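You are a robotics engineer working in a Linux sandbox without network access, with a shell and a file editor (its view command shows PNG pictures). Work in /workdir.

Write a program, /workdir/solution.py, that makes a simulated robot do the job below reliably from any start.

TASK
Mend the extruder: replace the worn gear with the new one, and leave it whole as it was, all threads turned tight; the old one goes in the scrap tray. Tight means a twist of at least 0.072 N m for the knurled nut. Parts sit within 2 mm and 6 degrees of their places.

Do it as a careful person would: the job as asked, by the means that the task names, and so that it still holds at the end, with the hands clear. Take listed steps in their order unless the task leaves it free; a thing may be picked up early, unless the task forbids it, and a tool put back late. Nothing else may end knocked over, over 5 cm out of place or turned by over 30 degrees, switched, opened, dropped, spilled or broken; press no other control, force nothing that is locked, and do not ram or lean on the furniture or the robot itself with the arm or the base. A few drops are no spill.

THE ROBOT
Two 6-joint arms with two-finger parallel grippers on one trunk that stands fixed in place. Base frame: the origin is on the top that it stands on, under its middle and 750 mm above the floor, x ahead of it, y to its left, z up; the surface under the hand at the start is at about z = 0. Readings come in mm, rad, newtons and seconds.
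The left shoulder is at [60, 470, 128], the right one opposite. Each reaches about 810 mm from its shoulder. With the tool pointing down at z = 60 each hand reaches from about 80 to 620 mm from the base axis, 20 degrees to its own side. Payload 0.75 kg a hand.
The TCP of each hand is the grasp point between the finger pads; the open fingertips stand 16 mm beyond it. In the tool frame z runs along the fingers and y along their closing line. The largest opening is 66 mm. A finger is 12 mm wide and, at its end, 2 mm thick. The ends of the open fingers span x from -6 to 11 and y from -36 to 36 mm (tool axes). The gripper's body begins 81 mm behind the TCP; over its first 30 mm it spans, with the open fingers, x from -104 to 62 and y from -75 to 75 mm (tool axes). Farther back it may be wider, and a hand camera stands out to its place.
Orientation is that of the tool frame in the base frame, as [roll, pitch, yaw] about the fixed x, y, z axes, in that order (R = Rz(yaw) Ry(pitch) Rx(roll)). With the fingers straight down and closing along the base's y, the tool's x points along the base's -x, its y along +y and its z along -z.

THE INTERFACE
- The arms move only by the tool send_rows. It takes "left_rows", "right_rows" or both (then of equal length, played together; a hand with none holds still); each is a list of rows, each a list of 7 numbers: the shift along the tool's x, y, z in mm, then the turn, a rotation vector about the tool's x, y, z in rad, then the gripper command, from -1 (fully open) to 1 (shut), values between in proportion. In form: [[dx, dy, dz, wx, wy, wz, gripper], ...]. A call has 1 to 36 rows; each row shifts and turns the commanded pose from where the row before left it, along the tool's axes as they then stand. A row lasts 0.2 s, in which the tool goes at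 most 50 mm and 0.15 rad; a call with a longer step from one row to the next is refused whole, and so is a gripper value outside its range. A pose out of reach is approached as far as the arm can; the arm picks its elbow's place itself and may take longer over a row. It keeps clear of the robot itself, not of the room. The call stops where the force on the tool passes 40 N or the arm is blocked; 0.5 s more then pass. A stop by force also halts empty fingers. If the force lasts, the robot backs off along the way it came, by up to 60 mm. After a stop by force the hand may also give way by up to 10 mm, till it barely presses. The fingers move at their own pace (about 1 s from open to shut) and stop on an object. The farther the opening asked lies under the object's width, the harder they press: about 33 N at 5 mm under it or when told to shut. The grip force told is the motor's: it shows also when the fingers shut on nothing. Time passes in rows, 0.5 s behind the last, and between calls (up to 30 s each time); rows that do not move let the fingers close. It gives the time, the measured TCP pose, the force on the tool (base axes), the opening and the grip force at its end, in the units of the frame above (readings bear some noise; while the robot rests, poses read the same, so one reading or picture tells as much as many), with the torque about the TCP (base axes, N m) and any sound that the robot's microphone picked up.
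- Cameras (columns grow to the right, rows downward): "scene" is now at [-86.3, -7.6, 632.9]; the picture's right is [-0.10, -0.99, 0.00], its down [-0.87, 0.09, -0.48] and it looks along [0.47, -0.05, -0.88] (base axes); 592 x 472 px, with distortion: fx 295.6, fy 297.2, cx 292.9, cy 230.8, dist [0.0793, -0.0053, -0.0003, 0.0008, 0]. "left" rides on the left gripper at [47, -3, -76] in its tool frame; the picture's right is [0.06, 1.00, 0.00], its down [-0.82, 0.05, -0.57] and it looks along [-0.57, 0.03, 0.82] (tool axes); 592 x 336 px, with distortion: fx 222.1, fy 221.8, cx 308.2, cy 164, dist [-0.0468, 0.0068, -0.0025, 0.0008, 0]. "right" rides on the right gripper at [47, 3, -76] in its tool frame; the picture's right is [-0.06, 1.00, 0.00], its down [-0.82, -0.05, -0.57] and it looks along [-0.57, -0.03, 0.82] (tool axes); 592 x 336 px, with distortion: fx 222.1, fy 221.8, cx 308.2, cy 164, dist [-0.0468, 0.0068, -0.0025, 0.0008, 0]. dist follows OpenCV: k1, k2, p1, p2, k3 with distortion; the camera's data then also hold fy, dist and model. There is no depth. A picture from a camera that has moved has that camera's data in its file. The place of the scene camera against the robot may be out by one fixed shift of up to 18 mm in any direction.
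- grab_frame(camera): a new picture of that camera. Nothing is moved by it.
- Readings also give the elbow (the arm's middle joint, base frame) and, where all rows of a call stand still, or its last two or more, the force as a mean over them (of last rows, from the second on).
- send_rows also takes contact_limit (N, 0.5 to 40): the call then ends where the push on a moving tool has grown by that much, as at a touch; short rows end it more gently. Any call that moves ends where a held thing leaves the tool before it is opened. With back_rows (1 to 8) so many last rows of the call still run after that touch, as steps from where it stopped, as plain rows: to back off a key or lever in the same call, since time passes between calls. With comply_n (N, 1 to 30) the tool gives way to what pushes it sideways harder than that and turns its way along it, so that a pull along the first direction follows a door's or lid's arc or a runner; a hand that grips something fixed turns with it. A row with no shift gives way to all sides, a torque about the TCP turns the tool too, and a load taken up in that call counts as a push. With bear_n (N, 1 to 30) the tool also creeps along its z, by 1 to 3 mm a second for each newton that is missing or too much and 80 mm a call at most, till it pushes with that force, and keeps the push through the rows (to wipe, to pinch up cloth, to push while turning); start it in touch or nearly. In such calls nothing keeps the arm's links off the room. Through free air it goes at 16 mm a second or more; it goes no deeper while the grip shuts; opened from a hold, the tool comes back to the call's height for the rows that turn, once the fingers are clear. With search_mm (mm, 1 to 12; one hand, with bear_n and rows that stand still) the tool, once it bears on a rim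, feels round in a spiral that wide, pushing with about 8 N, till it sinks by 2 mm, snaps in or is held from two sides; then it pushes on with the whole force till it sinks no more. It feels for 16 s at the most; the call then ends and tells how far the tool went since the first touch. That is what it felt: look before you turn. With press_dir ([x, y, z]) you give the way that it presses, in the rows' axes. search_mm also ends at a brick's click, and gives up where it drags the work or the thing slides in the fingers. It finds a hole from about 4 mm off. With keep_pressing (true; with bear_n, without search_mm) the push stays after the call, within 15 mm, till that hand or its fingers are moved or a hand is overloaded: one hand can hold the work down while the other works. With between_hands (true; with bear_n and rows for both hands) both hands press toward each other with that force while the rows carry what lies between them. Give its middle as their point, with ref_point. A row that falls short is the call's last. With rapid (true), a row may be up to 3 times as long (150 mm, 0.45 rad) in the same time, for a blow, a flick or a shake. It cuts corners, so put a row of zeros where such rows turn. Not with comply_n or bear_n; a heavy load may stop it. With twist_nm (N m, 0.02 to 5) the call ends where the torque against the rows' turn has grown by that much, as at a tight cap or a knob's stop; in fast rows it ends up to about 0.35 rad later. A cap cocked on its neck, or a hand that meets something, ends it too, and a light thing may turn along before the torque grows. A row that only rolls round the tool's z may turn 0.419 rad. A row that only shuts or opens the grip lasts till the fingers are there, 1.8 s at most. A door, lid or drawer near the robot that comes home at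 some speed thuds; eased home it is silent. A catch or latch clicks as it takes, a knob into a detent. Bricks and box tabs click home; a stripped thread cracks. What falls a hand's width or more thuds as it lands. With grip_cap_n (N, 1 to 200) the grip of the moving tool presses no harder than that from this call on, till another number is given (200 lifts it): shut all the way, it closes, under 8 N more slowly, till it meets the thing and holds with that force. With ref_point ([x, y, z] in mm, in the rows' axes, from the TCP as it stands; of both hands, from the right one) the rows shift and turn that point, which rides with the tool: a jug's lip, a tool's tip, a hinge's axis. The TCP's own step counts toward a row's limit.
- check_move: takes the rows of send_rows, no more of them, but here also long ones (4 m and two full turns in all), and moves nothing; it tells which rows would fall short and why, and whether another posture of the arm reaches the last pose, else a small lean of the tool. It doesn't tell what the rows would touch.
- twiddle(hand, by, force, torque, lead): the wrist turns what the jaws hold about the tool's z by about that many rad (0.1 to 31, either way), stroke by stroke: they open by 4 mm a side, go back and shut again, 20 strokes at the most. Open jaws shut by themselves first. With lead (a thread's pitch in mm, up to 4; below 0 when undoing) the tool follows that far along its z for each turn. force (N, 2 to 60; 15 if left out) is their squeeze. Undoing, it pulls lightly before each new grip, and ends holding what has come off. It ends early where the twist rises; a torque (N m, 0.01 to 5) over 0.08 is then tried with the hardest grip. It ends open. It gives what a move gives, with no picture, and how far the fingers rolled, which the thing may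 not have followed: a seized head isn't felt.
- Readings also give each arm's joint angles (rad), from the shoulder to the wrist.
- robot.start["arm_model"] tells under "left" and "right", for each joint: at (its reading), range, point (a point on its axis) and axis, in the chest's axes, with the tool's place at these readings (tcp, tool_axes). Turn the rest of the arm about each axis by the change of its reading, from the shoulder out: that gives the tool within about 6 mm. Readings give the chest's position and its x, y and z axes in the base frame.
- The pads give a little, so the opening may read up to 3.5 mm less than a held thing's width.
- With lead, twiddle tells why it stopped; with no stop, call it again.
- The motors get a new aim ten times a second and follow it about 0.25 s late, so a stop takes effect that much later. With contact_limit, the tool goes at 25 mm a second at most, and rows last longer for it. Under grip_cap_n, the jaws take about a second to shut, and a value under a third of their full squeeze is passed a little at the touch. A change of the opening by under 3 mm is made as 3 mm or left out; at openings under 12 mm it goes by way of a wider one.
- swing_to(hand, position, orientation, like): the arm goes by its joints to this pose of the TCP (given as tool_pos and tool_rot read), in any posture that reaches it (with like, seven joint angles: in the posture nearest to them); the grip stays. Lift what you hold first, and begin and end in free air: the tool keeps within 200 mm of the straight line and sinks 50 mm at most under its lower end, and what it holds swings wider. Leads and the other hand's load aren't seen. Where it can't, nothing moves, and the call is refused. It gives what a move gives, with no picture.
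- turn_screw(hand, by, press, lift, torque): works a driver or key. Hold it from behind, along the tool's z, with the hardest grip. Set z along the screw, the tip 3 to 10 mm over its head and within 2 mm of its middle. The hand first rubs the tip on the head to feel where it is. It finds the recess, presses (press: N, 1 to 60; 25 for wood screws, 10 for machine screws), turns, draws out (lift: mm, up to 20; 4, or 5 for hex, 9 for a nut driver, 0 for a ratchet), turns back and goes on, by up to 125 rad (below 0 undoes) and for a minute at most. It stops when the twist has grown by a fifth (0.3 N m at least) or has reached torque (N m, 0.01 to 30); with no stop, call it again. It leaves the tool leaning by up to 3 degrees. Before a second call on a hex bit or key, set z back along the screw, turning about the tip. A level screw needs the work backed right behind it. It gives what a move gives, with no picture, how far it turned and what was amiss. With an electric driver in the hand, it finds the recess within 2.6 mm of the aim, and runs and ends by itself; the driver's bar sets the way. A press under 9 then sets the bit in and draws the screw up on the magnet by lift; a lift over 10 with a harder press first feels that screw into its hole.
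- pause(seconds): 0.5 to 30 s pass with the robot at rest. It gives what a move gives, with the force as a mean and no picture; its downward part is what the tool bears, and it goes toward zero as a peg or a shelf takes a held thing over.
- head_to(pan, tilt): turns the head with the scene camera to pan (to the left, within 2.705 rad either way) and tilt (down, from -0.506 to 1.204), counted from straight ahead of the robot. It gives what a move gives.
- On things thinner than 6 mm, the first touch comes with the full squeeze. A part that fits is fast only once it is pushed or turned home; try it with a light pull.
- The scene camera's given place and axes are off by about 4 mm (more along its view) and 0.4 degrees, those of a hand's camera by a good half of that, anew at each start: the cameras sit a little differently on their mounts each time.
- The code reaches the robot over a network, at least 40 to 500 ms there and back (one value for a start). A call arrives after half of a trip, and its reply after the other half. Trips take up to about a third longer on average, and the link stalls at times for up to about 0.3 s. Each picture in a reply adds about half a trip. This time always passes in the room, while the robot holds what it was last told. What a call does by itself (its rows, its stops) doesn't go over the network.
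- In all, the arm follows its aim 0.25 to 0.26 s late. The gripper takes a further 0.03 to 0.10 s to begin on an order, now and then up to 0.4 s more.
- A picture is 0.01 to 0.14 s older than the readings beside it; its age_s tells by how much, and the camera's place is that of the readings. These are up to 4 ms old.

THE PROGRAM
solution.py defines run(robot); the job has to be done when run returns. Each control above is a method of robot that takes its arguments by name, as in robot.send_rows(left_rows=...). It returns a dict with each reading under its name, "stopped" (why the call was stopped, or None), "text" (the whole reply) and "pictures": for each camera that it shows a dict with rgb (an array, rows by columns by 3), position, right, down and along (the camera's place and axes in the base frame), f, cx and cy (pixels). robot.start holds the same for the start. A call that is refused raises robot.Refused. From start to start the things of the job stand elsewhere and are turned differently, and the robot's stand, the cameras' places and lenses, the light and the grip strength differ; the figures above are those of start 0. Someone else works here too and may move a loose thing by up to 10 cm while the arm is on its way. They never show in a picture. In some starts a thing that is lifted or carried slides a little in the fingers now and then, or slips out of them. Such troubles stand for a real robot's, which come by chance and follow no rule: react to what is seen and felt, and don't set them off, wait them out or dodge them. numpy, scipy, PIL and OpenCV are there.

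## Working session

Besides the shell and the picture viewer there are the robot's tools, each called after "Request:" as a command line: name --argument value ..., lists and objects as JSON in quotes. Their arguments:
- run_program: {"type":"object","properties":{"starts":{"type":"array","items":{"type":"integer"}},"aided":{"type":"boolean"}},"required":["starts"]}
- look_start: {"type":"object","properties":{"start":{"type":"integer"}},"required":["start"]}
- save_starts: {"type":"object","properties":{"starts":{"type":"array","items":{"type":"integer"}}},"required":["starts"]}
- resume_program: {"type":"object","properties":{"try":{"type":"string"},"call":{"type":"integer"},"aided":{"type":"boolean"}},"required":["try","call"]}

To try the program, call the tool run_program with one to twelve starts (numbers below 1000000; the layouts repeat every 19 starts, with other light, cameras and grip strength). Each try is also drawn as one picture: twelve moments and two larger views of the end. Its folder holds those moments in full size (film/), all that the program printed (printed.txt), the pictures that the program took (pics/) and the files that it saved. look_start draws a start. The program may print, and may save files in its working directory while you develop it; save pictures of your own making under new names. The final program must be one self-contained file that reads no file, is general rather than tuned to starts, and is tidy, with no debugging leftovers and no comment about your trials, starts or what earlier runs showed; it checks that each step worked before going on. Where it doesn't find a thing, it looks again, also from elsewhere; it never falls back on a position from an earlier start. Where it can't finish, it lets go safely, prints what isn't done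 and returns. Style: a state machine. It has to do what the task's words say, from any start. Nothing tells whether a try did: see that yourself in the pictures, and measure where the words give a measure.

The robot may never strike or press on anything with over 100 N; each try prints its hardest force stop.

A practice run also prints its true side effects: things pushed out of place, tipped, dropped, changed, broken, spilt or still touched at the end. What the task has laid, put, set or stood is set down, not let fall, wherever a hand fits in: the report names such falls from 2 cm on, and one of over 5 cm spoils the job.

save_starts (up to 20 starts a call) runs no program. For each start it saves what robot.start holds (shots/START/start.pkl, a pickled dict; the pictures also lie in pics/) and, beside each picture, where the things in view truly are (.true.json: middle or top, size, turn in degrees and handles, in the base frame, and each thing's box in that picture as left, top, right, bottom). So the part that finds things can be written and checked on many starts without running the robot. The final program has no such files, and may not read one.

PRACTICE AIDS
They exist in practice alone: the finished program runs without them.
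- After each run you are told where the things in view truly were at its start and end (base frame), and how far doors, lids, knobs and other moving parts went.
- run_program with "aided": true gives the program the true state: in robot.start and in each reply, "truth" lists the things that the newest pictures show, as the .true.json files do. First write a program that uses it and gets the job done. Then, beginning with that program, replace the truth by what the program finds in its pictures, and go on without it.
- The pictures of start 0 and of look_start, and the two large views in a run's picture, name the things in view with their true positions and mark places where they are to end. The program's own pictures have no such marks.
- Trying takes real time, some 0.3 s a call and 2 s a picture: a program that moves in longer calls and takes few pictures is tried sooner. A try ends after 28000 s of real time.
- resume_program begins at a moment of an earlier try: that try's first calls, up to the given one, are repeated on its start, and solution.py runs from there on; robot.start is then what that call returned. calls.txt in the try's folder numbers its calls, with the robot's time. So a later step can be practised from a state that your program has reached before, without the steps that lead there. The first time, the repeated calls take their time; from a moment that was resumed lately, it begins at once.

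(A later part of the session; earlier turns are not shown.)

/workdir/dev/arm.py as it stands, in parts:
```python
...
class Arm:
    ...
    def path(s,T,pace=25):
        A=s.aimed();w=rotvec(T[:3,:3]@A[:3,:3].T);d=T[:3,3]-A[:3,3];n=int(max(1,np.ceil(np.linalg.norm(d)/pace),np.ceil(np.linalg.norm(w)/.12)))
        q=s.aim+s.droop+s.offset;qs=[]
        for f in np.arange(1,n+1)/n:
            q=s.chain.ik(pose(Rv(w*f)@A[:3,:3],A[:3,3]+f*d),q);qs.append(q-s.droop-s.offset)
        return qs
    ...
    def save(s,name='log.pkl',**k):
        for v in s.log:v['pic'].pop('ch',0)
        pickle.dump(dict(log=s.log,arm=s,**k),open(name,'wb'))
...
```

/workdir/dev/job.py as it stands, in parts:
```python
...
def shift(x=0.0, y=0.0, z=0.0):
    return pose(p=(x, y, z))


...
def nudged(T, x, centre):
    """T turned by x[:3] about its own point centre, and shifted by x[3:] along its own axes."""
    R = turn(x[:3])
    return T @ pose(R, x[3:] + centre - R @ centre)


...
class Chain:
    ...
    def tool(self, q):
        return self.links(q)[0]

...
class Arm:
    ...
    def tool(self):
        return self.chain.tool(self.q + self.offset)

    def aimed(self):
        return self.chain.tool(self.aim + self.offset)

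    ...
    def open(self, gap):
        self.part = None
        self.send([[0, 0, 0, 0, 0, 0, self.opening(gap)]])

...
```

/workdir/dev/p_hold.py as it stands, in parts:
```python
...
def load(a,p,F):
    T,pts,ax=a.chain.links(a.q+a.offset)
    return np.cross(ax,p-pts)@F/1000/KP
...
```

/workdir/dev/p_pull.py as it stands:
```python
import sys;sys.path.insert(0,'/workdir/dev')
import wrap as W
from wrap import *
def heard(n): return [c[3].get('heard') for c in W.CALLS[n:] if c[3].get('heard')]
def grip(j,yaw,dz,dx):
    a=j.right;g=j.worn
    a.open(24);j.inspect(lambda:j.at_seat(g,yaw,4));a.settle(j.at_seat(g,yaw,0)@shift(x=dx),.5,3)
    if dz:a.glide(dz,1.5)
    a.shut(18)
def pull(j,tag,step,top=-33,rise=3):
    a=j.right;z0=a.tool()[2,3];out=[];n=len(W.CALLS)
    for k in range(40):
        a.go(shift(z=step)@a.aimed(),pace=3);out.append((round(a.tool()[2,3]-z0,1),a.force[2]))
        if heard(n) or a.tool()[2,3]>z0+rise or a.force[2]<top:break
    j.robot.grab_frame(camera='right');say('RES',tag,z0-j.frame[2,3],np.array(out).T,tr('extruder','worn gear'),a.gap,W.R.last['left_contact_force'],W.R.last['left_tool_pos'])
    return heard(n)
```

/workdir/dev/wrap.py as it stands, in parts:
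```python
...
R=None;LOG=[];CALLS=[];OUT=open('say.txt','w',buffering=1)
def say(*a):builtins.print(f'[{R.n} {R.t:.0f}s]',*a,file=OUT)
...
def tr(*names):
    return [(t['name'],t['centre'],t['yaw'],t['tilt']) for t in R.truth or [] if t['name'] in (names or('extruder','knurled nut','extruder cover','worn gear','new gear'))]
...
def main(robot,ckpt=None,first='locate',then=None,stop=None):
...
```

Request:
resume_program --try "027_start26" --call 275 --aided true

```text
start 26: the program ran to its end; ended at 451 s after 26 calls; force stops 0; side effects: ex motor is still touched; ex gear worn is still touched; picture: runs/028_start26/film.png
truly, at the start (base frame, mm): extruder middle [146.0, -182.0, 46.0], turned -36.0 degrees; extruder cover middle [146.0, -182.0, 77.0], turned -36.0 degrees; new gear middle [210.0, 41.0, 13.0], turned -102.0 degrees; knurled nut middle [124.0, -185.0, 89.0], turned -36.0 degrees; knurled nut middle [168.0, -178.0, 89.0], turned -36.0 degrees; scrap top [223.0, 176.0, 4.0], turned -85.0 degrees; leaflet middle [376.0, -215.0, 169.0], turned -90.0 degrees; cell charger test button middle [330.0, 440.0, 25.0], slid to -0.0 (shut 0.0, open 3.0); soldering iron middle [325.0, -440.0, 39.0], turned -90.0 degrees; cell charger middle [400.0, 440.0, 17.0], turned -90.0 degrees; soldering iron cord middle [306.0, -378.0, 6.0]; bench power supply volts dial middle [399.0, 272.0, 75.0], turned to 0.0 degrees (shut 0.0, open 180.0); iron rest middle [300.0, -440.0, 24.0], turned -90.0 degrees; bench power supply power switch middle [403.0, 290.0, 28.0], turned to -7.0 degrees (shut -7.0, open 7.0); reflow hot plate start button middle [252.0, 575.0, 28.0], slid to -0.0 (shut 0.0, open 3.0); rough bracket middle [220.0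, 520.0, 21.0], turned -90.0 degrees
truly, at the end (base frame, mm): extruder middle [146.0, -178.0, 46.0], turned 27.0 degrees; extruder cover middle [54.0, -273.0, 5.0], turned 45.0 degrees; new gear middle [210.0, 41.0, 13.0], turned -102.0 degrees; knurled nut middle [182.0, -303.0, 7.0], turned 67.0 degrees; knurled nut middle [21.0, -210.0, 7.0], turned -18.0 degrees; worn gear middle [146.0, -178.0, 63.0], turned 28.0 degrees; scrap top [223.0, 176.0, 4.0], turned -85.0 degrees; spares tray middle [199.0, -13.0, 5.0], turned -102.0 degrees; leaflet middle [376.0, -215.0, 169.0], turned -90.0 degrees; soldering iron cord middle [306.0, -378.0, 6.0]; iron rest middle [300.0, -440.0, 24.0], turned -90.0 degrees; spent carbon filter middle [461.0, -180.0, 138.0], turned -90.0 degrees; scrap tray middle [223.0, 176.0, 10.0], turned -85.0 degrees; insert press knob middle [416.0, 30.0, 230.0], slid to -0.0 (shut 0.0, open 75.0); test fan middle [319.0, 240.0, 42.0], turned to 0.0 degrees (shut 0.0, open 360.0); bench power supply output button middle [405.0, 198.0, 85.0], slid to -0.0 (shut 0.0, open 3.0)
truly, parts that move: cell charger test button slides from 0 (shut) to 3 (open) mm: -0 at the start, -0 to -0 on the way, -0 at the end; bench power supply volts dial turns from 0 (shut) to 180 (open) degrees: 0 at the start, 0 to 0 on the way, 0 at the end; bench power supply power switch turns from -7 (shut) to 7 (open) degrees: -7 at the start, -7 to -7 on the way, -7 at the end; reflow hot plate start button slides from 0 (shut) to 3 (open) mm: -0 at the start, -0 to -0 on the way, -0 at the end; test fan turns from 0 (shut) to 360 (open) degrees: 0 at the start, 0 to 0 on the way, 0 at the end; insert press knob slides from 0 (shut) to 75 (open) mm: -0 at the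 start, -0 to -0 on the way, -0 at the end; bench power supply output button slides from 0 (shut) to 3 (open) mm: -0 at the start, -0 to -0 on the way, -0 at the end
```

```bash
cd /workdir; cat runs/028_start26/say.txt | cut -c1-260 | tail -42
```

```text
[279 431s]  find v0 0.91 at [ 153.09 -178.82    0.57] 26.8 moved [ 0.49 -0.07  0.78]
[281 434s]  settle 2 [-0.02 -0.32 -0.18] [0.19 0.08 0.06]
[287 439s]  glide -9 True lag [0.52 1.14 0.68] z 71.8 Fz [2.0, 1.6, 0.6, 0.8, 1.9, 1.7]
[288 440s]  shut 16.7
[301 451s] RES deep 70.77761161182643 [[  0.1   0.2   0.2   0.2   0.3   0.9   1.4   2.3   2.6   2.7   2.9   3.5]
 [-13.8 -16.5 -16.9 -18.4 -18.6 -20.3 -19.2 -20.1 -20.4 -20.1 -21.2 -21.5]] [('extruder', [146.0, -178.0, 46.0], 27.0, 0), ('worn gear', [146.0, -178.0, 63.0], 28.0, 0)] 16.7 [1.5, -2.4, 20.3] [149.7, -154.7, 70.3]
```

```bash
cd /workdir; python3 - <<'EOF'
import pickle,numpy as np
np.set_printoptions(precision=3,suppress=True,linewidth=200)
C=pickle.load(open('runs/027_start26/calls.pkl','rb'))
for n,k,kw,r in C:
    if 308<=n<=316:
        print(n,k,np.array(kw.get('right_rows',[])))
        print('   ',r['right_tool_pos'],r['right_tool_rot'],r['right_contact_force'],r['right_moment'],r['right_finger_gap'],r['right_finger_force'],r.get('heard'),'L',r['left_contact_force'],r['left_tool_pos'])
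print(C[-3][3]['text'])
EOF
```

```text
308 send_rows [[ 0.031  0.016  1.491 -0.    -0.     0.     0.273]]
    [148.9, -185.7, 76.6] [-3.138, 0.025, 1.464] [0.2, 0.3, 0.6] [-0.06, 0.03, 0.0] 23.9 0.2 None L [0.7, -2.9, 19.9] [149.9, -154.5, 70.2]
309 send_rows [[ 0.031  0.016  1.491 -0.    -0.     0.     0.273]]
    [149.3, -184.8, 75.7] [-3.138, 0.023, 1.464] [0.3, -0.3, 5.8] [0.0, 0.08, 0.0] 23.9 0.1 None L [1.7, -1.7, 19.9] [149.9, -154.5, 70.1]
310 send_rows [[ 0.031  0.016  1.491 -0.    -0.     0.     0.273]]
    [149.3, -184.8, 75.7] [-3.138, 0.023, 1.464] [-0.4, -1.8, 11.5] [0.0, 0.14, 0.05] 23.9 0.4 None L [1.9, -2.4, 20.6] [149.9, -154.5, 70.1]
311 send_rows [[0. 0. 0. 0. 0. 0. 1.]]
    [149.5, -184.8, 75.7] [-3.14, 0.023, 1.466] [-0.7, -3.1, 10.1] [0.02, 0.03, 0.05] 16.7 31.6 None L [2.0, -2.0, 20.5] [149.9, -154.5, 70.1]
312 send_rows [[ 4.2    0.946 -6.985 -0.004  0.018 -0.002  1.   ]]
    [149.4, -184.7, 75.8] [-3.138, 0.028, 1.466] [-0.1, -4.4, -4.7] [0.23, 0.04, 0.02] 16.7 31.6 None L [1.0, -0.8, 21.4] [149.9, -154.5, 70.2]
313 send_rows [[-6.246  2.742  2.96  -0.006 -0.027 -0.001  1.   ]]
    [149.6, -184.9, 75.9] [3.14, 0.03, 1.468] [-2.0, 2.8, -2.3] [0.2, 0.03, 0.03] 16.7 32.3 pop L [0.7, -2.9, 19.7] [149.9, -154.5, 70.2]
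314 send_rows [[ 3.009 -8.044  0.186  0.023  0.01   0.002  1.   ]]
    [149.2, -184.8, 75.9] [3.141, 0.029, 1.465] [3.4, -2.1, 1.5] [-0.04, -0.08, 0.05] 16.7 32.4 None L [1.4, -1.4, 20.1] [149.9, -154.5, 70.2]
315 send_rows [[-2.742 11.581 -0.501 -0.034 -0.009 -0.003  1.   ]]
    [149.6, -184.7, 75.9] [3.14, 0.028, 1.466] [-3.7, 1.4, 2.3] [0.13, 0.19, -0.05] 16.7 31.5 None L [0.5, -2.9, 19.8] [149.9, -154.5, 70.1]
316 send_rows [[  3.059 -11.742  -1.154   0.034   0.011   0.003   1.   ]]
    [149.2, -184.7, 75.9] [-3.14, 0.028, 1.462] [3.6, -1.7, 0.3] [0.03, -0.12, 0.07] 16.7 32.0 None L [1.6, -2.3, 20.5] [149.9, -154.5, 70.2]
time: 508.3
left_tool_pos: [149.9, -154.5, 70.1]
left_tool_rot: [2.962, 1.181, 1.131]
left_contact_force: [1.5, -1.6, 19.7]
left_moment: [-0.17, 0.47, 0.03]
left_finger_gap: 8.0
left_finger_force: 32.0
left_joint angles: [1.278, 0.651, 0.0, 1.587, 1.965, 0.543, -2.318]
left_elbow: [126.0, 251.0, 330.1]
right_tool_pos: [148.9, -186.8, 75.9]
right_tool_rot: [-3.14, 0.025, 1.462]
right_contact_force: [1.0, -0.8, -2.5]
right_moment: [0.03, -0.04, -0.04]
right_finger_gap: 16.7
right_finger_force: 32.0
right_joint angles: [1.269, -0.051, 0.0, 2.164, -0.003, 1.051, 2.948]
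right_elbow: [72.9, -427.0, 431.1]
right joints allow a turn about the tool's z of: [0.0, -5.934]
chest position: [-0.0, -0.1, 128.0]
chest axes: [[1.0, 0.0, 0.0001], [0.0, 1.0, -0.0001], [-0.0001, 0.0001, 1.0]]
head pan, tilt: [-0.394, 1.201]
```

```bash
cd /workdir; cat >> dev/p_pull.py <<'EOF'
def rock(j,tag,x,count=2):
    a=j.right;T=a.aimed();n=len(W.CALLS);x=np.array(x,float)
    for k in range(count):
        for s in (1,-1):
            a.go(nudged(T,s*x,PAD));say(' rock',tag,s,a.tool()[:3,3],a.force,W.R.last['right_moment'],a.gap,'L',W.R.last['left_contact_force'],W.R.last['left_tool_pos'])
            if heard(n):return True
    a.go(T)
EOF
cat > solution.py <<'EOF'
import sys;sys.path.insert(0,'/workdir/dev')
from p_pull import *
def probe(j):
    a=j.right
    yaw=np.radians(-122)
    grip(j,yaw,-6,-4.5)
    for pre in (0,3,2):
        if pre:a.go(shift(z=pre)@a.aimed());say('pre',a.force)
        if rock(j,'ty',[0,0,0,0,8,0],1) or rock(j,'tx',[0,0,0,8,0,0],1) or rock(j,'rx',[.04,0,0,0,0,0],1) or rock(j,'ry',[0,.04,0,0,0,0],1):break
    pull(j,'after',1.0)
def run(robot): W.main(robot,ckpt='027_start26/ck_275_held.pkl',first=None,then=probe)
EOF
```

```text
(no output)
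```

Request:
resume_program --try "027_start26" --call 275 --aided true

```text
start 26: the program ran to its end; ended at 486 s after 66 calls; force stops 0; side effects: ex motor is still touched; ex gear worn is still touched; picture: runs/029_start26/film.png
truly, at the start (base frame, mm): extruder middle [146.0, -182.0, 46.0], turned -36.0 degrees; extruder cover middle [146.0, -182.0, 77.0], turned -36.0 degrees; new gear middle [210.0, 41.0, 13.0], turned -102.0 degrees; knurled nut middle [124.0, -185.0, 89.0], turned -36.0 degrees; knurled nut middle [168.0, -178.0, 89.0], turned -36.0 degrees; scrap top [223.0, 176.0, 4.0], turned -85.0 degrees; leaflet middle [376.0, -215.0, 169.0], turned -90.0 degrees; cell charger test button middle [330.0, 440.0, 25.0], slid to -0.0 (shut 0.0, open 3.0); soldering iron middle [325.0, -440.0, 39.0], turned -90.0 degrees; cell charger middle [400.0, 440.0, 17.0], turned -90.0 degrees; soldering iron cord middle [306.0, -378.0, 6.0]; bench power supply volts dial middle [399.0, 272.0, 75.0], turned to 0.0 degrees (shut 0.0, open 180.0); iron rest middle [300.0, -440.0, 24.0], turned -90.0 degrees; bench power supply power switch middle [403.0, 290.0, 28.0], turned to -7.0 degrees (shut -7.0, open 7.0); reflow hot plate start button middle [252.0, 575.0, 28.0], slid to -0.0 (shut 0.0, open 3.0); rough bracket middle [220.0, 520.0, 21.0], turned -90.0 degrees
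truly, at the end (base frame, mm): extruder middle [146.0, -178.0, 46.0], turned 27.0 degrees; extruder cover middle [54.0, -273.0, 5.0], turned 45.0 degrees; new gear middle [210.0, 41.0, 13.0], turned -102.0 degrees; knurled nut middle [182.0, -303.0, 7.0], turned 67.0 degrees; knurled nut middle [21.0, -210.0, 7.0], turned -18.0 degrees; worn gear middle [146.0, -178.0, 63.0], turned 31.0 degrees; scrap top [223.0, 176.0, 4.0], turned -85.0 degrees; spares tray middle [199.0, -13.0, 5.0], turned -102.0 degrees; leaflet middle [376.0, -215.0, 169.0], turned -90.0 degrees; soldering iron cord middle [306.0, -378.0, 6.0]; soldering iron middle [325.0, -440.0, 39.0], turned -90.0 degrees; iron rest middle [300.0, -440.0, 24.0], turned -90.0 degrees; scrap tray middle [223.0, 176.0, 10.0], turned -85.0 degrees; insert press knob middle [416.0, 30.0, 230.0], slid to -0.0 (shut 0.0, open 75.0); bench power supply output button middle [405.0, 198.0, 85.0], slid to -0.0 (shut 0.0, open 3.0)
truly, parts that move: cell charger test button slides from 0 (shut) to 3 (open) mm: -0 at the start, -0 to -0 on the way, -0 at the end; bench power supply volts dial turns from 0 (shut) to 180 (open) degrees: 0 at the start, 0 to 0 on the way, 0 at the end; bench power supply power switch turns from -7 (shut) to 7 (open) degrees: -7 at the start, -7 to -7 on the way, -7 at the end; reflow hot plate start button slides from 0 (shut) to 3 (open) mm: -0 at the start, -0 to -0 on the way, -0 at the end; insert press knob slides from 0 (shut) to 75 (open) mm: -0 at the start, -0 to -0 on the way, -0 at the end; bench power supply output button slides from 0 (shut) to 3 (open) mm: -0 at the start, -0 to -0 on the way, -0 at the end
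```

```bash
cd /workdir; cat runs/029_start26/say.txt | cut -c1-260 | tail -42
```

```text
[279 431s]  find v0 0.91 at [ 153.1  -178.87    0.61] 26.8 moved [ 0.45 -0.09  0.82]
[286 438s]  settle 7 [-0.07  0.77  0.58] [ 0.05 -0.07  0.03]
[290 442s]  glide -6 True lag [-0.18 -0.43 -0.97] z 73.1 Fz [1.2, 1.7, 1.2, 1.9]
[291 443s]  shut 16.7
[292 444s]  rock ty 1 [ 152.8  -183.5    72.94] [-6.4 -0.3 -2.9] [-0.02, -0.19, -0.03] 16.7 L [1.5, -0.8, 21.0] [149.8, -154.6, 70.3]
[293 444s]  rock ty -1 [ 152.47 -183.97   72.89] [ 7.9  6.7 -5.9] [-0.1, 0.12, 0.05] 16.7 L [1.9, -1.6, 20.3] [149.8, -154.6, 70.3]
[295 446s]  rock tx 1 [ 152.5  -183.38   73.12] [ -2.9 -12.7   4.2] [0.07, -0.05, 0.02] 16.7 L [1.6, -1.8, 20.8] [149.8, -154.6, 70.3]
[296 447s]  rock tx -1 [ 152.75 -183.89   73.02] [ 1.9 14.1 -7.1] [-0.09, -0.01, -0.05] 16.7 L [0.0, 1.0, 20.8] [149.8, -154.6, 70.3]
[298 449s]  rock rx 1 [ 152.95 -183.64   73.33] [-2.7 -3.6 -1.1] [-0.01, -0.39, -0.02] 17.1 L [1.8, -1.5, 19.6] [149.8, -154.6, 70.3]
[299 450s]  rock rx -1 [ 152.17 -183.64   73.25] [ 1.4  6.2 -2.2] [-0.09, 0.34, 0.03] 16.7 L [1.4, -0.2, 20.5] [149.8, -154.6, 70.3]
[301 452s]  rock ry 1 [ 152.72 -184.01   73.37] [ 0.6  5.7 -1.7] [-0.11, -0.02, -0.02] 16.7 L [1.1, -0.5, 21.3] [149.8, -154.6, 70.3]
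[302 452s]  rock ry -1 [ 152.48 -183.28   73.68] [-1.4 -0.6 -4.2] [0.16, -0.06, -0.02] 16.7 L [0.8, -1.5, 20.6] [149.8, -154.6, 70.3]
[304 454s] pre [  1.2   5.2 -17. ]
[305 455s]  rock ty 1 [ 152.66 -183.4    73.72] [-5.5 -0.1 -8.3] [0.11, -0.17, 0.01] 16.7 L [0.7, -3.2, 20.1] [149.8, -154.6, 70.3]
[306 456s]  rock ty -1 [ 152.37 -183.77   73.72] [  7.4   9.1 -10.5] [-0.1, 0.09, 0.01] 16.7 L [1.7, -2.6, 21.4] [149.8, -154.6, 70.3]
[308 458s]  rock tx 1 [ 152.4  -183.38   73.93] [-2.8 -9.9 -2. ] [0.06, -0.08, 0.03] 16.7 L [1.5, -0.8, 20.0] [149.8, -154.6, 70.3]
[309 458s]  rock tx -1 [ 152.52 -183.79   73.88] [  3.2  17.3 -13.7] [-0.07, 0.01, -0.08] 16.7 L [2.0, -2.3, 20.4] [149.8, -154.6, 70.3]
[311 460s]  rock rx 1 [ 153.05 -183.75   74.59] [-2.1 -2.  -7.2] [-0.04, -0.36, -0.03] 17.1 L [1.0, -2.2, 20.2] [149.8, -154.7, 70.3]
[312 461s]  rock rx -1 [ 152.3  -183.74   74.74] [ 0.9  3.  -2.2] [-0.04, 0.37, -0.03] 16.7 L [1.7, -1.3, 20.8] [149.8, -154.7, 70.3]
[314 463s]  rock ry 1 [ 152.69 -184.1    74.93] [ 0.7  5.7 -4.3] [-0.17, 0.0, -0.07] 16.7 L [1.4, -1.2, 20.7] [149.8, -154.7, 70.3]
[315 464s]  rock ry -1 [ 152.53 -183.28   75.05] [-0.4 -2.3 -4.1] [0.12, -0.02, 0.04] 16.7 L [0.7, -3.0, 20.2] [149.8, -154.7, 70.3]
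[317 466s] pre [  0.8   4.6 -12.8]
[318 466s]  rock ty 1 [ 152.75 -183.4    75.1 ] [ -5.6  -0.9 -10.3] [0.07, -0.18, 0.0] 16.7 L [0.8, -2.0, 19.7] [149.8, -154.7, 70.3]
[319 467s]  rock ty -1 [ 152.47 -183.78   75.13] [ 7.2  6.6 -9.1] [-0.11, 0.13, 0.02] 16.7 L [2.3, -1.1, 20.7] [149.8, -154.7, 70.3]
[321 469s]  rock tx 1 [ 152.48 -183.28   75.3 ] [ -3.8 -15.4   4.5] [0.08, -0.01, 0.06] 16.7 L [1.2, -1.2, 20.5] [149.8, -154.7, 70.2]
[322 470s]  rock tx -1 [ 152.75 -183.79   75.21] [  1.5  17.2 -10.8] [-0.12, -0.01, -0.03] 16.7 L [1.3, -0.5, 20.7] [149.8, -154.7, 70.3]
[324 472s]  rock rx 1 [ 153.03 -183.64   75.62] [-1.6 -1.2 -6.4] [0.03, -0.38, -0.08] 16.7 L [1.1, -2.7, 19.2] [149.8, -154.7, 70.3]
[325 473s]  rock rx -1 [ 152.3  -183.75   76.06] [ 1.7  4.3 -2.5] [-0.06, 0.33, 0.02] 16.7 L [1.9, -0.4, 20.6] [149.8, -154.7, 70.3]
[327 474s]  rock ry 1 [ 152.68 -184.     76.24] [ 0.1  5.  -4.4] [-0.14, 0.0, -0.03] 16.7 L [1.4, -3.0, 19.2] [149.8, -154.7, 70.3]
[328 475s]  rock ry -1 [ 152.65 -183.38   76.85] [-1.  -1.1 -3.2] [0.12, -0.01, 0.03] 16.7 L [0.9, -2.6, 21.1] [149.8, -154.7, 70.3]
[341 486s] RES after 76.13792605027899 [[  0.   -0.    0.1   0.4   0.9   1.1   1.7   2.    2.2   2.6   3.6]
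 [-16.9 -19.1 -19.5 -18.6 -19.  -19.8 -20.  -19.7 -19.7 -20.8 -21.4]] [('extruder', [146.0, -178.0, 46.0], 27.0, 0), ('worn gear', [146.0, -178.0, 63.0], 31.0, 0)] 16.7 [1.7, -2.5, 20.3] [149.8, -154.8, 70.3]
```

```bash
cd /workdir; cat > solution.py <<'EOF'
import sys;sys.path.insert(0,'/workdir/dev')
from p_pull import *
def probe(j):
    R=W.R
    def show(tag,r):say(tag,r['right_tool_pos'],r['right_tool_rot'],r['right_contact_force'],r['right_moment'],r['right_finger_gap'],r['right_finger_force'],'L',r['left_contact_force'])
    R.grab_frame(camera='left');R.grab_frame(camera='right')
    show('pause',R.pause(seconds=2))
    for k in range(22):
        r=R.send_rows(right_rows=[[0,0,-1.2,0,0,0,1]]);show(k,r)
        if r.get('heard') or r['right_tool_pos'][2]>79:break
    R.grab_frame(camera='right');say(tr())
def run(robot): W.main(robot,ckpt='027_start26/ck_275_held.pkl',first=None,then=probe)
EOF
```

```text
(no output)
```

Request:
resume_program --try "027_start26" --call 311 --aided true

```text
start 26: the program ran to its end; ended at 479 s after 21 calls; force stops 0; side effects: ex motor is still touched; ex gear worn is still touched; picture: runs/030_start26/film.png
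truly, at the start (base frame, mm): extruder middle [146.0, -182.0, 46.0], turned -36.0 degrees; extruder cover middle [146.0, -182.0, 77.0], turned -36.0 degrees; new gear middle [210.0, 41.0, 13.0], turned -102.0 degrees; knurled nut middle [124.0, -185.0, 89.0], turned -36.0 degrees; knurled nut middle [168.0, -178.0, 89.0], turned -36.0 degrees; scrap top [223.0, 176.0, 4.0], turned -85.0 degrees; leaflet middle [376.0, -215.0, 169.0], turned -90.0 degrees; cell charger test button middle [330.0, 440.0, 25.0], slid to -0.0 (shut 0.0, open 3.0); soldering iron middle [325.0, -440.0, 39.0], turned -90.0 degrees; cell charger middle [400.0, 440.0, 17.0], turned -90.0 degrees; soldering iron cord middle [306.0, -378.0, 6.0]; bench power supply volts dial middle [399.0, 272.0, 75.0], turned to 0.0 degrees (shut 0.0, open 180.0); iron rest middle [300.0, -440.0, 24.0], turned -90.0 degrees; bench power supply power switch middle [403.0, 290.0, 28.0], turned to -7.0 degrees (shut -7.0, open 7.0); reflow hot plate start button middle [252.0, 575.0, 28.0], slid to -0.0 (shut 0.0, open 3.0); rough bracket middle [220.0, 520.0, 21.0], turned -90.0 degrees
truly, at the end (base frame, mm): extruder middle [146.0, -178.0, 46.0], turned 27.0 degrees; extruder cover middle [54.0, -273.0, 5.0], turned 45.0 degrees; new gear middle [210.0, 41.0, 13.0], turned -102.0 degrees; knurled nut middle [182.0, -303.0, 7.0], turned 67.0 degrees; knurled nut middle [21.0, -210.0, 7.0], turned -18.0 degrees; worn gear middle [146.0, -178.0, 64.0], turned 28.0 degrees; scrap top [223.0, 176.0, 4.0], turned -85.0 degrees; spares tray middle [199.0, -13.0, 5.0], turned -102.0 degrees; leaflet middle [376.0, -215.0, 169.0], turned -90.0 degrees; soldering iron cord middle [306.0, -378.0, 6.0]; soldering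 iron middle [325.0, -440.0, 39.0], turned -90.0 degrees; iron rest middle [300.0, -440.0, 24.0], turned -90.0 degrees; scrap tray middle [223.0, 176.0, 10.0], turned -85.0 degrees; insert press knob middle [416.0, 30.0, 230.0], slid to -0.0 (shut 0.0, open 75.0); bench power supply output button middle [405.0, 198.0, 85.0], slid to -0.0 (shut 0.0, open 3.0)
truly, parts that move: cell charger test button slides from 0 (shut) to 3 (open) mm: -0 at the start, -0 to -0 on the way, -0 at the end; bench power supply volts dial turns from 0 (shut) to 180 (open) degrees: 0 at the start, 0 to 0 on the way, 0 at the end; bench power supply power switch turns from -7 (shut) to 7 (open) degrees: -7 at the start, -7 to -7 on the way, -7 at the end; reflow hot plate start button slides from 0 (shut) to 3 (open) mm: -0 at the start, -0 to -0 on the way, -0 at the end; insert press knob slides from 0 (shut) to 75 (open) mm: -0 at the start, -0 to -0 on the way, -0 at the end; bench power supply output button slides from 0 (shut) to 3 (open) mm: -0 at the start, -0 to -0 on the way, -0 at the end
```

```bash
cd /workdir; cat runs/030_start26/say.txt | cut -c1-260 | tail -42; ls runs/030_start26/pics
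```

```text
[278 464s] pause [149.2, -184.7, 75.7] [-3.14, 0.023, 1.466] [-0.3, -2.3, 9.3] [-0.01, 0.02, 0.02] 16.7 32.2 L [0.9, -2.3, 20.2]
[279 465s] 0 [149.1, -184.7, 75.7] [-3.138, 0.023, 1.466] [-0.6, -1.6, 5.6] [0.14, 0.01, 0.03] 16.7 32.1 L [0.9, -1.9, 19.4]
[280 466s] 1 [149.1, -184.7, 75.8] [-3.138, 0.024, 1.466] [0.0, 0.0, 1.2] [0.1, 0.0, 0.0] 16.7 32.0 L [2.0, -1.8, 20.5]
[281 467s] 2 [149.1, -184.6, 75.8] [-3.138, 0.024, 1.466] [0.6, 0.6, 1.4] [0.15, 0.01, 0.02] 16.7 31.9 L [1.7, -0.5, 20.9]
[282 468s] 3 [149.1, -184.6, 75.8] [-3.138, 0.024, 1.466] [0.1, -0.2, 0.5] [0.24, 0.03, 0.0] 16.7 32.2 L [2.0, -1.8, 19.9]
[283 469s] 4 [149.1, -184.6, 75.8] [-3.138, 0.024, 1.466] [1.0, 2.4, -7.0] [0.24, -0.03, -0.02] 16.7 31.8 L [0.9, -2.1, 21.1]
[284 470s] 5 [149.1, -184.6, 75.8] [-3.138, 0.026, 1.466] [0.9, 3.3, -8.3] [0.27, -0.04, -0.01] 16.7 32.3 L [1.8, -1.8, 20.1]
[285 470s] 6 [149.1, -184.6, 75.8] [-3.138, 0.026, 1.466] [0.5, 4.6, -11.1] [0.23, -0.11, 0.03] 16.7 32.6 L [1.0, -3.0, 20.4]
[286 471s] 7 [149.1, -184.7, 75.8] [-3.138, 0.026, 1.466] [2.2, 5.4, -13.0] [0.23, -0.06, -0.01] 16.7 31.3 L [1.4, -1.4, 20.3]
[287 472s] 8 [149.1, -184.7, 75.8] [-3.138, 0.028, 1.466] [2.1, 6.5, -16.1] [0.23, -0.11, -0.01] 16.7 32.2 L [1.2, -4.6, 18.9]
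[288 473s] 9 [149.2, -185.1, 76.3] [-3.136, 0.031, 1.466] [1.4, 8.1, -16.5] [0.23, -0.09, 0.01] 16.7 31.6 L [1.8, -6.1, 18.3]
[289 474s] 10 [149.1, -185.3, 76.7] [-3.136, 0.033, 1.466] [1.8, 7.2, -17.0] [0.24, -0.08, 0.02] 16.7 32.2 L [2.0, -5.9, 20.1]
[290 475s] 11 [148.9, -185.5, 77.2] [-3.136, 0.037, 1.466] [2.0, 7.6, -18.2] [0.18, -0.11, -0.02] 16.7 32.0 L [1.9, -4.3, 19.8]
[291 476s] 12 [148.8, -185.6, 77.7] [-3.135, 0.038, 1.466] [1.2, 6.6, -17.3] [0.19, -0.11, 0.0] 16.7 32.2 L [1.2, -5.0, 18.7]
[292 476s] 13 [149.0, -185.8, 78.2] [-3.134, 0.042, 1.466] [2.9, 7.1, -18.2] [0.19, -0.09, -0.02] 16.7 32.5 L [0.9, -5.1, 19.1]
[293 477s] 14 [149.0, -185.8, 78.3] [-3.134, 0.042, 1.466] [1.3, 8.2, -18.2] [0.15, -0.09, 0.01] 16.7 32.3 L [1.7, -4.6, 19.2]
[294 478s] 15 [148.9, -186.0, 78.7] [-3.135, 0.044, 1.466] [2.6, 7.8, -19.3] [0.15, -0.09, 0.01] 16.7 31.8 L [0.8, -4.6, 19.4]
[295 479s] 16 [148.8, -186.3, 79.3] [-3.135, 0.047, 1.466] [2.4, 9.5, -19.0] [0.14, -0.11, -0.01] 16.7 32.4 L [1.7, -4.1, 19.1]
[296 479s] [('extruder', [146.0, -178.0, 46.0], 27.0, 0), ('extruder cover', [54.0, -273.0, 5.0], 45.0, 0), ('new gear', [210.0, 41.0, 13.0], -102.0, 0), ('knurled nut', [182.0, -303.0, 7.0], 67.0, 0), ('knurled nut', [21.0, -210.0, 7.0], -18.0, 0), ('worn gea
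358_left.json
358_left.png
359_right.json
359_right.png
379_right.json
379_right.png
```

```bash
cd /workdir; python3 - <<'EOF'
from PIL import Image
a=Image.open('runs/030_start26/pics/358_left.png').crop((220,90,400,260)).resize((720,680),Image.BICUBIC)
b=Image.open('runs/030_start26/pics/359_right.png').crop((220,100,400,270)).resize((720,680),Image.BICUBIC)
c=Image.new('RGB',(1440,680));c.paste(a,(0,0));c.paste(b,(720,0));c.save('tmp/a.png')
EOF
python3 - <<'EOF'
import pickle
C=pickle.load(open('/workdir/runs/030_start26/calls.pkl','rb'))
for n,k,kw,r in C:
    if r.get('truth'):print(n,[t for t in r['truth'] if t['name'] in('worn gear','extruder')])
EOF
```

```text
276 [{'name': 'extruder', 'centre': [146.0, -178.0, 46.0], 'size': [90.0, 70.0, 91.0], 'yaw': 27.0, 'tilt': 0, 'foot_top_z': [0.0, 91.0]}, {'name': 'worn gear', 'centre': [146.0, -178.0, 63.0], 'size': [18.0, 18.0, 18.0], 'yaw': 28.0, 'tilt': 0, 'foot_top_z': [54.0, 72.0]}]
277 [{'name': 'extruder', 'centre': [146.0, -178.0, 46.0], 'size': [90.0, 70.0, 91.0], 'yaw': 27.0, 'tilt': 0, 'foot_top_z': [0.0, 91.0]}, {'name': 'worn gear', 'centre': [146.0, -178.0, 63.0], 'size': [18.0, 18.0, 18.0], 'yaw': 28.0, 'tilt': 0, 'foot_top_z': [54.0, 72.0]}]
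278 [{'name': 'extruder', 'centre': [146.0, -178.0, 46.0], 'size': [90.0, 70.0, 91.0], 'yaw': 27.0, 'tilt': 0, 'foot_top_z': [0.0, 91.0]}, {'name': 'worn gear', 'centre': [146.0, -178.0, 63.0], 'size': [18.0, 18.0, 18.0], 'yaw': 28.0, 'tilt': 0, 'foot_top_z': [54.0, 72.0]}]
279 [{'name': 'extruder', 'centre': [146.0, -178.0, 46.0], 'size': [90.0, 70.0, 91.0], 'yaw': 27.0, 'tilt': 0, 'foot_top_z': [0.0, 91.0]}, {'name': 'worn gear', 'centre': [146.0, -178.0, 63.0], 'size': [18.0, 18.0, 18.0], 'yaw': 28.0, 'tilt': 0, 'foot_top_z': [54.0, 72.0]}]
280 [{'name': 'extruder', 'centre': [146.0, -178.0, 46.0], 'size': [90.0, 70.0, 91.0], 'yaw': 27.0, 'tilt': 0, 'foot_top_z': [0.0, 91.0]}, {'name': 'worn gear', 'centre': [146.0, -178.0, 63.0], 'size': [18.0, 18.0, 18.0], 'yaw': 28.0, 'tilt': 0, 'foot_top_z': [54.0, 72.0]}]
281 [{'name': 'extruder', 'centre': [146.0, -178.0, 46.0], 'size': [90.0, 70.0, 91.0], 'yaw': 27.0, 'tilt': 0, 'foot_top_z': [0.0, 91.0]}, {'name': 'worn gear', 'centre': [146.0, -178.0, 63.0], 'size': [18.0, 18.0, 18.0], 'yaw': 28.0, 'tilt': 0, 'foot_top_z': [54.0, 72.0]}]
282 [{'name': 'extruder', 'centre': [146.0, -178.0, 46.0], 'size': [90.0, 70.0, 91.0], 'yaw': 27.0, 'tilt': 0, 'foot_top_z': [0.0, 91.0]}, {'name': 'worn gear', 'centre': [146.0, -178.0, 63.0], 'size': [18.0, 18.0, 18.0], 'yaw': 28.0, 'tilt': 0, 'foot_top_z': [54.0, 72.0]}]
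283 [{'name': 'extruder', 'centre': [146.0, -178.0, 46.0], 'size': [90.0, 70.0, 91.0], 'yaw': 27.0, 'tilt': 0, 'foot_top_z': [0.0, 91.0]}, {'name': 'worn gear', 'centre': [146.0, -178.0, 63.0], 'size': [18.0, 18.0, 18.0], 'yaw': 28.0, 'tilt': 0, 'foot_top_z': [54.0, 72.0]}]
284 [{'name': 'extruder', 'centre': [146.0, -178.0, 46.0], 'size': [90.0, 70.0, 91.0], 'yaw': 27.0, 'tilt': 0, 'foot_top_z': [0.0, 91.0]}, {'name': 'worn gear', 'centre': [146.0, -178.0, 63.0], 'size': [18.0, 18.0, 18.0], 'yaw': 28.0, 'tilt': 0, 'foot_top_z': [54.0, 72.0]}]
285 [{'name': 'extruder', 'centre': [146.0, -178.0, 46.0], 'size': [90.0, 70.0, 91.0], 'yaw': 27.0, 'tilt': 0, 'foot_top_z': [0.0, 91.0]}, {'name': 'worn gear', 'centre': [146.0, -178.0, 63.0], 'size': [18.0, 18.0, 18.0], 'yaw': 28.0, 'tilt': 0, 'foot_top_z': [54.0, 72.0]}]
286 [{'name': 'extruder', 'centre': [146.0, -178.0, 46.0], 'size': [90.0, 70.0, 91.0], 'yaw': 27.0, 'tilt': 0, 'foot_top_z': [0.0, 91.0]}, {'name': 'worn gear', 'centre': [146.0, -178.0, 63.0], 'size': [18.0, 18.0, 18.0], 'yaw': 28.0, 'tilt': 0, 'foot_top_z': [54.0, 72.0]}]
287 [{'name': 'extruder', 'centre': [146.0, -178.0, 46.0], 'size': [90.0, 70.0, 91.0], 'yaw': 27.0, 'tilt': 0, 'foot_top_z': [0.0, 91.0]}, {'name': 'worn gear', 'centre': [146.0, -178.0, 63.0], 'size': [18.0, 18.0, 18.0], 'yaw': 28.0, 'tilt': 0, 'foot_top_z': [54.0, 72.0]}]
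288 [{'name': 'extruder', 'centre': [146.0, -178.0, 46.0], 'size': [90.0, 70.0, 91.0], 'yaw': 27.0, 'tilt': 0, 'foot_top_z': [0.0, 91.0]}, {'name': 'worn gear', 'centre': [146.0, -178.0, 63.0], 'size': [18.0, 18.0, 18.0], 'yaw': 28.0, 'tilt': 0, 'foot_top_z': [54.0, 72.0]}]
289 [{'name': 'extruder', 'centre': [146.0, -178.0, 46.0], 'size': [90.0, 70.0, 91.0], 'yaw': 27.0, 'tilt': 0, 'foot_top_z': [0.0, 91.0]}, {'name': 'worn gear', 'centre': [146.0, -178.0, 63.0], 'size': [18.0, 18.0, 18.0], 'yaw': 28.0, 'tilt': 0, 'foot_top_z': [54.0, 72.0]}]
290 [{'name': 'extruder', 'centre': [146.0, -178.0, 46.0], 'size': [90.0, 70.0, 91.0], 'yaw': 27.0, 'tilt': 0, 'foot_top_z': [0.0, 91.0]}, {'name': 'worn gear', 'centre': [146.0, -178.0, 63.0], 'size': [18.0, 18.0, 18.0], 'yaw': 28.0, 'tilt': 0, 'foot_top_z': [54.0, 72.0]}]
291 [{'name': 'extruder', 'centre': [146.0, -178.0, 46.0], 'size': [90.0, 70.0, 91.0], 'yaw': 27.0, 'tilt': 0, 'foot_top_z': [0.0, 91.0]}, {'name': 'worn gear', 'centre': [146.0, -178.0, 63.0], 'size': [18.0, 18.0, 18.0], 'yaw': 28.0, 'tilt': 0, 'foot_top_z': [54.0, 73.0]}]
292 [{'name': 'extruder', 'centre': [146.0, -178.0, 46.0], 'size': [90.0, 70.0, 91.0], 'yaw': 27.0, 'tilt': 0, 'foot_top_z': [0.0, 91.0]}, {'name': 'worn gear', 'centre': [146.0, -178.0, 63.0], 'size': [18.0, 18.0, 18.0], 'yaw': 28.0, 'tilt': 0, 'foot_top_z': [54.0, 73.0]}]
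293 [{'name': 'extruder', 'centre': [146.0, -178.0, 46.0], 'size': [90.0, 70.0, 91.0], 'yaw': 27.0, 'tilt': 0, 'foot_top_z': [0.0, 91.0]}, {'name': 'worn gear', 'centre': [146.0, -178.0, 64.0], 'size': [18.0, 18.0, 18.0], 'yaw': 28.0, 'tilt': 0, 'foot_top_z': [54.0, 73.0]}]
294 [{'name': 'extruder', 'centre': [146.0, -178.0, 46.0], 'size': [90.0, 70.0, 91.0], 'yaw': 27.0, 'tilt': 0, 'foot_top_z': [0.0, 91.0]}, {'name': 'worn gear', 'centre': [146.0, -178.0, 64.0], 'size': [18.0, 18.0, 18.0], 'yaw': 28.0, 'tilt': 0, 'foot_top_z': [54.0, 73.0]}]
295 [{'name': 'extruder', 'centre': [146.0, -178.0, 46.0], 'size': [90.0, 70.0, 91.0], 'yaw': 27.0, 'tilt': 0, 'foot_top_z': [0.0, 91.0]}, {'name': 'worn gear', 'centre': [146.0, -178.0, 64.0], 'size': [18.0, 18.0, 18.0], 'yaw': 28.0, 'tilt': 0, 'foot_top_z': [54.0, 73.0]}]
296 [{'name': 'extruder', 'centre': [146.0, -178.0, 46.0], 'size': [90.0, 70.0, 91.0], 'yaw': 27.0, 'tilt': 0, 'foot_top_z': [0.0, 91.0]}, {'name': 'worn gear', 'centre': [146.0, -178.0, 64.0], 'size': [18.0, 18.0, 18.0], 'yaw': 28.0, 'tilt': 0, 'foot_top_z': [54.0, 73.0]}]
```

View /workdir/tmp/a.png

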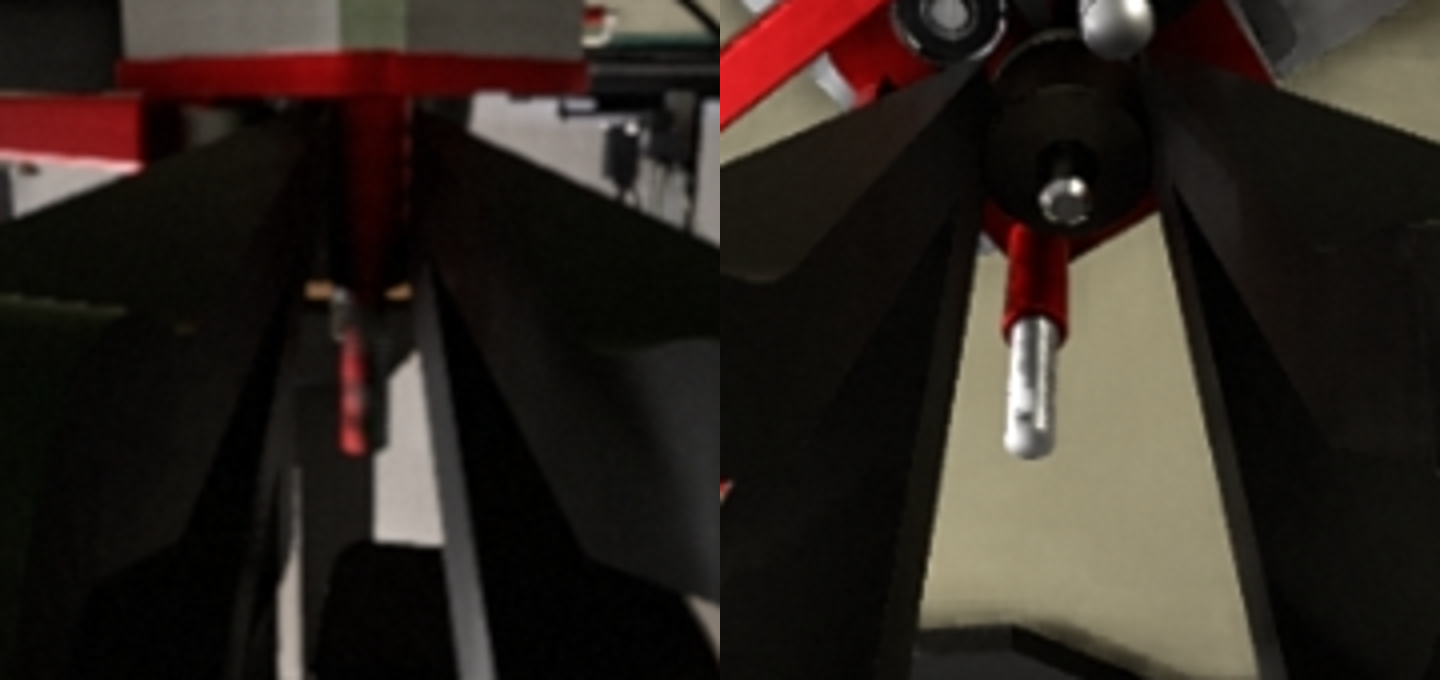

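```bash
cd /workdir; python3 - <<'EOF'
import pickle,glob
for run in ['024_start21','024_start19','024_start26','025_start26','026_start26','027_start26','028_start26','029_start26']:
    C=pickle.load(open(f'/workdir/runs/{run}/calls.pkl','rb'));last=None;print(run)
    for n,k,kw,r in C:
        if r.get('truth') and n>236:
            g=[(t['centre'][2],t['foot_top_z'],t['tilt']) for t in r['truth'] if t['name'] in('worn gear',)]
            e=[(t['centre'],t['foot_top_z'],t['tilt']) for t in r['truth'] if t['name'] in('extruder',)]
            if g and ((g,e)!=last or r.get('heard')) and 60<g[0][0]<68:print('  ',n,g,e,r.get('right_contact_force'),r.get('right_tool_pos'),r.get('heard'))
            last=(g,e)
EOF
```

```text
024_start21
   237 [(63.0, [54.0, 72.0], 0)] [([178.0, -189.0, 46.0], [0.0, 91.0], 0)] [1.2, -2.5, -0.4] [38.3, -272.9, 22.9] None
   266 [(64.0, [55.0, 73.0], 0)] [([178.0, -189.0, 46.0], [0.0, 92.0], 0)] [0.0, -0.7, -0.1] [183.4, -345.9, 200.9] None
   281 [(64.0, [55.0, 73.0], 0)] [([178.0, -189.0, 46.0], [0.0, 92.0], 1)] [0.4, 2.9, -14.7] [183.1, -199.2, 79.8] None
   282 [(64.0, [55.0, 73.0], 1)] [([177.0, -189.0, 46.0], [0.0, 92.0], 1)] [0.4, 3.8, -15.8] [182.9, -199.2, 80.0] None
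   284 [(64.0, [55.0, 73.0], 1)] [([177.0, -189.0, 46.0], [0.0, 93.0], 1)] [0.6, 4.4, -18.8] [182.2, -199.1, 80.5] None
   285 [(64.0, [55.0, 73.0], 2)] [([177.0, -189.0, 46.0], [0.0, 93.0], 2)] [0.5, 4.3, -18.1] [182.1, -199.2, 80.7] None
   286 [(64.0, [55.0, 74.0], 2)] [([177.0, -190.0, 46.0], [0.0, 93.0], 2)] [0.6, 5.8, -19.8] [181.9, -199.5, 80.9] None
   287 [(64.0, [55.0, 74.0], 2)] [([177.0, -190.0, 47.0], [0.0, 93.0], 2)] [-0.2, 3.0, -19.6] [181.8, -199.6, 81.2] None
024_start19
   244 [(63.0, [54.0, 72.0], 0)] [([163.0, -229.0, 46.0], [0.0, 91.0], 0)] None None None
   262 [(64.0, [55.0, 73.0], 1)] [([163.0, -229.0, 46.0], [0.0, 92.0], 1)] [0.8, -0.1, 0.5] [173.8, -334.2, 205.1] None
   275 [(66.0, [56.0, 75.0], 1)] [([163.0, -229.0, 46.0], [0.0, 92.0], 1)] [-0.3, -1.2, -2.3] [160.3, -238.8, 84.9] pop
   276 [(67.0, [58.0, 76.0], 1)] [([163.0, -229.0, 46.0], [0.0, 92.0], 1)] [-0.8, -1.1, -2.2] [160.3, -238.6, 85.9] None
024_start26
   239 [(63.0, [54.0, 72.0], 0)] [([146.0, -178.0, 46.0], [0.0, 91.0], 0)] None None None
   252 [(64.0, [55.0, 73.0], 1)] [([146.0, -184.0, 46.0], [0.0, 92.0], 1)] [0.2, 0.6, 0.3] [183.1, -338.5, 200.4] None
   253 [(64.0, [55.0, 74.0], 2)] [([145.0, -182.0, 46.0], [0.0, 93.0], 2)] [0.5, 1.4, 1.2] [183.1, -338.5, 200.4] None
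   254 [(64.0, [55.0, 73.0], 2)] [([145.0, -183.0, 46.0], [0.0, 93.0], 2)] [0.6, 1.5, 0.2] [183.2, -338.0, 200.4] None
   255 [(64.0, [55.0, 73.0], 1)] [([145.0, -183.0, 46.0], [0.0, 93.0], 1)] [-0.6, -0.6, 0.7] [145.3, -182.0, 126.8] None
   258 [(64.0, [55.0, 73.0], 1)] [([145.0, -183.0, 46.0], [0.0, 92.0], 1)] [0.2, -0.2, 1.2] [143.4, -188.1, 108.3] None
025_start26
   282 [(64.0, [55.0, 73.0], 1)] [([145.0, -183.0, 46.0], [0.0, 92.0], 1)] None None None
   309 [(64.0, [54.0, 73.0], 0)] [([146.0, -185.0, 46.0], [0.0, 91.0], 0)] [-1.1, -2.4, -0.6] [148.0, -189.0, 84.7] None
   310 [(63.0, [54.0, 72.0], 0)] [([145.0, -185.0, 46.0], [0.0, 91.0], 0)] None None None
026_start26
   239 [(63.0, [54.0, 72.0], 0)] [([146.0, -178.0, 46.0], [0.0, 91.0], 0)] None None None
   254 [(63.0, [54.0, 72.0], 0)] [([146.0, -179.0, 46.0], [0.0, 91.0], 0)] [0.5, -0.2, -0.7] [183.2, -338.0, 200.3] None
   259 [(65.0, [56.0, 75.0], 3)] [([145.0, -176.0, 47.0], [0.0, 95.0], 3)] [-0.4, 1.6, 0.5] [183.2, -338.1, 200.3] None
   260 [(65.0, [55.0, 74.0], 3)] [([145.0, -176.0, 47.0], [0.0, 94.0], 3)] [0.4, 0.6, 0.7] [183.2, -338.1, 200.3] None
   261 [(64.0, [55.0, 74.0], 2)] [([146.0, -177.0, 47.0], [0.0, 93.0], 2)] [0.0, 0.8, 0.8] [183.2, -338.2, 200.3] None
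   263 [(64.0, [55.0, 73.0], 2)] [([146.0, -177.0, 46.0], [0.0, 93.0], 2)] [0.2, -0.7, 2.3] [146.5, -183.0, 126.2] None
   268 [(64.0, [55.0, 73.0], 1)] [([146.0, -177.0, 46.0], [0.0, 93.0], 1)] [-0.9, -2.7, -1.4] [148.4, -183.1, 107.5] None
   269 [(64.0, [55.0, 73.0], 1)] [([146.0, -178.0, 46.0], [0.0, 93.0], 1)] [-0.2, -0.1, 1.7] [148.9, -182.7, 83.9] None
027_start26
   237 [(63.0, [54.0, 72.0], 0)] [([146.0, -178.0, 46.0], [0.0, 91.0], 0)] [0.4, -0.7, 0.2] [142.6, -188.0, 134.8] None
   261 [(64.0, [55.0, 74.0], 2)] [([145.0, -176.0, 47.0], [0.0, 93.0], 2)] [0.4, 0.6, -0.4] [183.1, -338.6, 200.2] None
   262 [(64.0, [55.0, 73.0], 1)] [([146.0, -177.0, 46.0], [0.0, 92.0], 1)] [0.1, 0.1, 0.1] [183.1, -338.6, 200.2] None
   263 [(63.0, [54.0, 72.0], 0)] [([146.0, -178.0, 46.0], [0.0, 91.0], 0)] [0.1, 0.4, 0.2] [183.1, -338.6, 200.2] None
   313 [(63.0, [54.0, 72.0], 0)] [([146.0, -178.0, 46.0], [0.0, 91.0], 0)] [-2.0, 2.8, -2.3] [149.6, -184.9, 75.9] pop
   317 [(65.0, [56.0, 74.0], 0)] [([146.0, -178.0, 46.0], [0.0, 91.0], 0)] [2.4, 1.3, -4.1] [149.2, -184.6, 77.5] None
   318 [(67.0, [58.0, 76.0], 1)] [([146.0, -178.0, 46.0], [0.0, 91.0], 0)] [2.7, 0.1, -3.4] [149.0, -184.5, 79.1] None
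   320 [(67.0, [58.0, 77.0], 1)] [([146.0, -178.0, 46.0], [0.0, 91.0], 0)] [2.6, 1.4, -4.6] [149.0, -184.6, 79.7] None
   328 [(65.0, [56.0, 74.0], 0)] [([146.0, -178.0, 46.0], [0.0, 91.0], 0)] [-0.2, 0.3, 1.6] [148.1, -184.0, 80.9] None
   339 [(65.0, [55.0, 74.0], 0)] [([146.0, -178.0, 46.0], [0.0, 91.0], 0)] [2.3, 0.9, -0.9] [149.2, -184.5, 75.7] None
   340 [(65.0, [56.0, 74.0], 0)] [([146.0, -178.0, 46.0], [0.0, 91.0], 0)] [-1.9, -0.5, 1.2] [149.7, -184.4, 75.6] None
   341 [(65.0, [56.0, 75.0], 0)] [([146.0, -178.0, 46.0], [0.0, 91.0], 0)] [-2.0, -0.5, -3.8] [149.5, -184.3, 76.8] None
   342 [(67.0, [58.0, 76.0], 0)] [([146.0, -178.0, 46.0], [0.0, 91.0], 0)] [-1.9, -1.5, -3.4] [149.5, -184.2, 77.8] None
   347 [(65.0, [56.0, 74.0], 0)] [([146.0, -178.0, 46.0], [0.0, 91.0], 0)] [0.0, 1.2, -0.6] [148.8, -183.0, 80.7] None
   361 [(64.0, [55.0, 73.0], 0)] [([146.0, -178.0, 46.0], [0.0, 91.0], 0)] [0.5, 1.7, 6.0] [149.3, -187.3, 70.6] None
   363 [(65.0, [56.0, 74.0], 0)] [([146.0, -178.0, 46.0], [0.0, 91.0], 0)] [0.3, 1.5, -1.6] [149.3, -187.3, 70.7] None
028_start26
   276 [(63.0, [54.0, 72.0], 0)] [([146.0, -178.0, 46.0], [0.0, 91.0], 0)] [-0.3, -0.6, 1.6] [149.3, -184.4, 83.0] None
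029_start26
   276 [(63.0, [54.0, 72.0], 0)] [([146.0, -178.0, 46.0], [0.0, 91.0], 0)] [-0.3, -0.6, 1.6] [149.3, -184.4, 83.0] None
```

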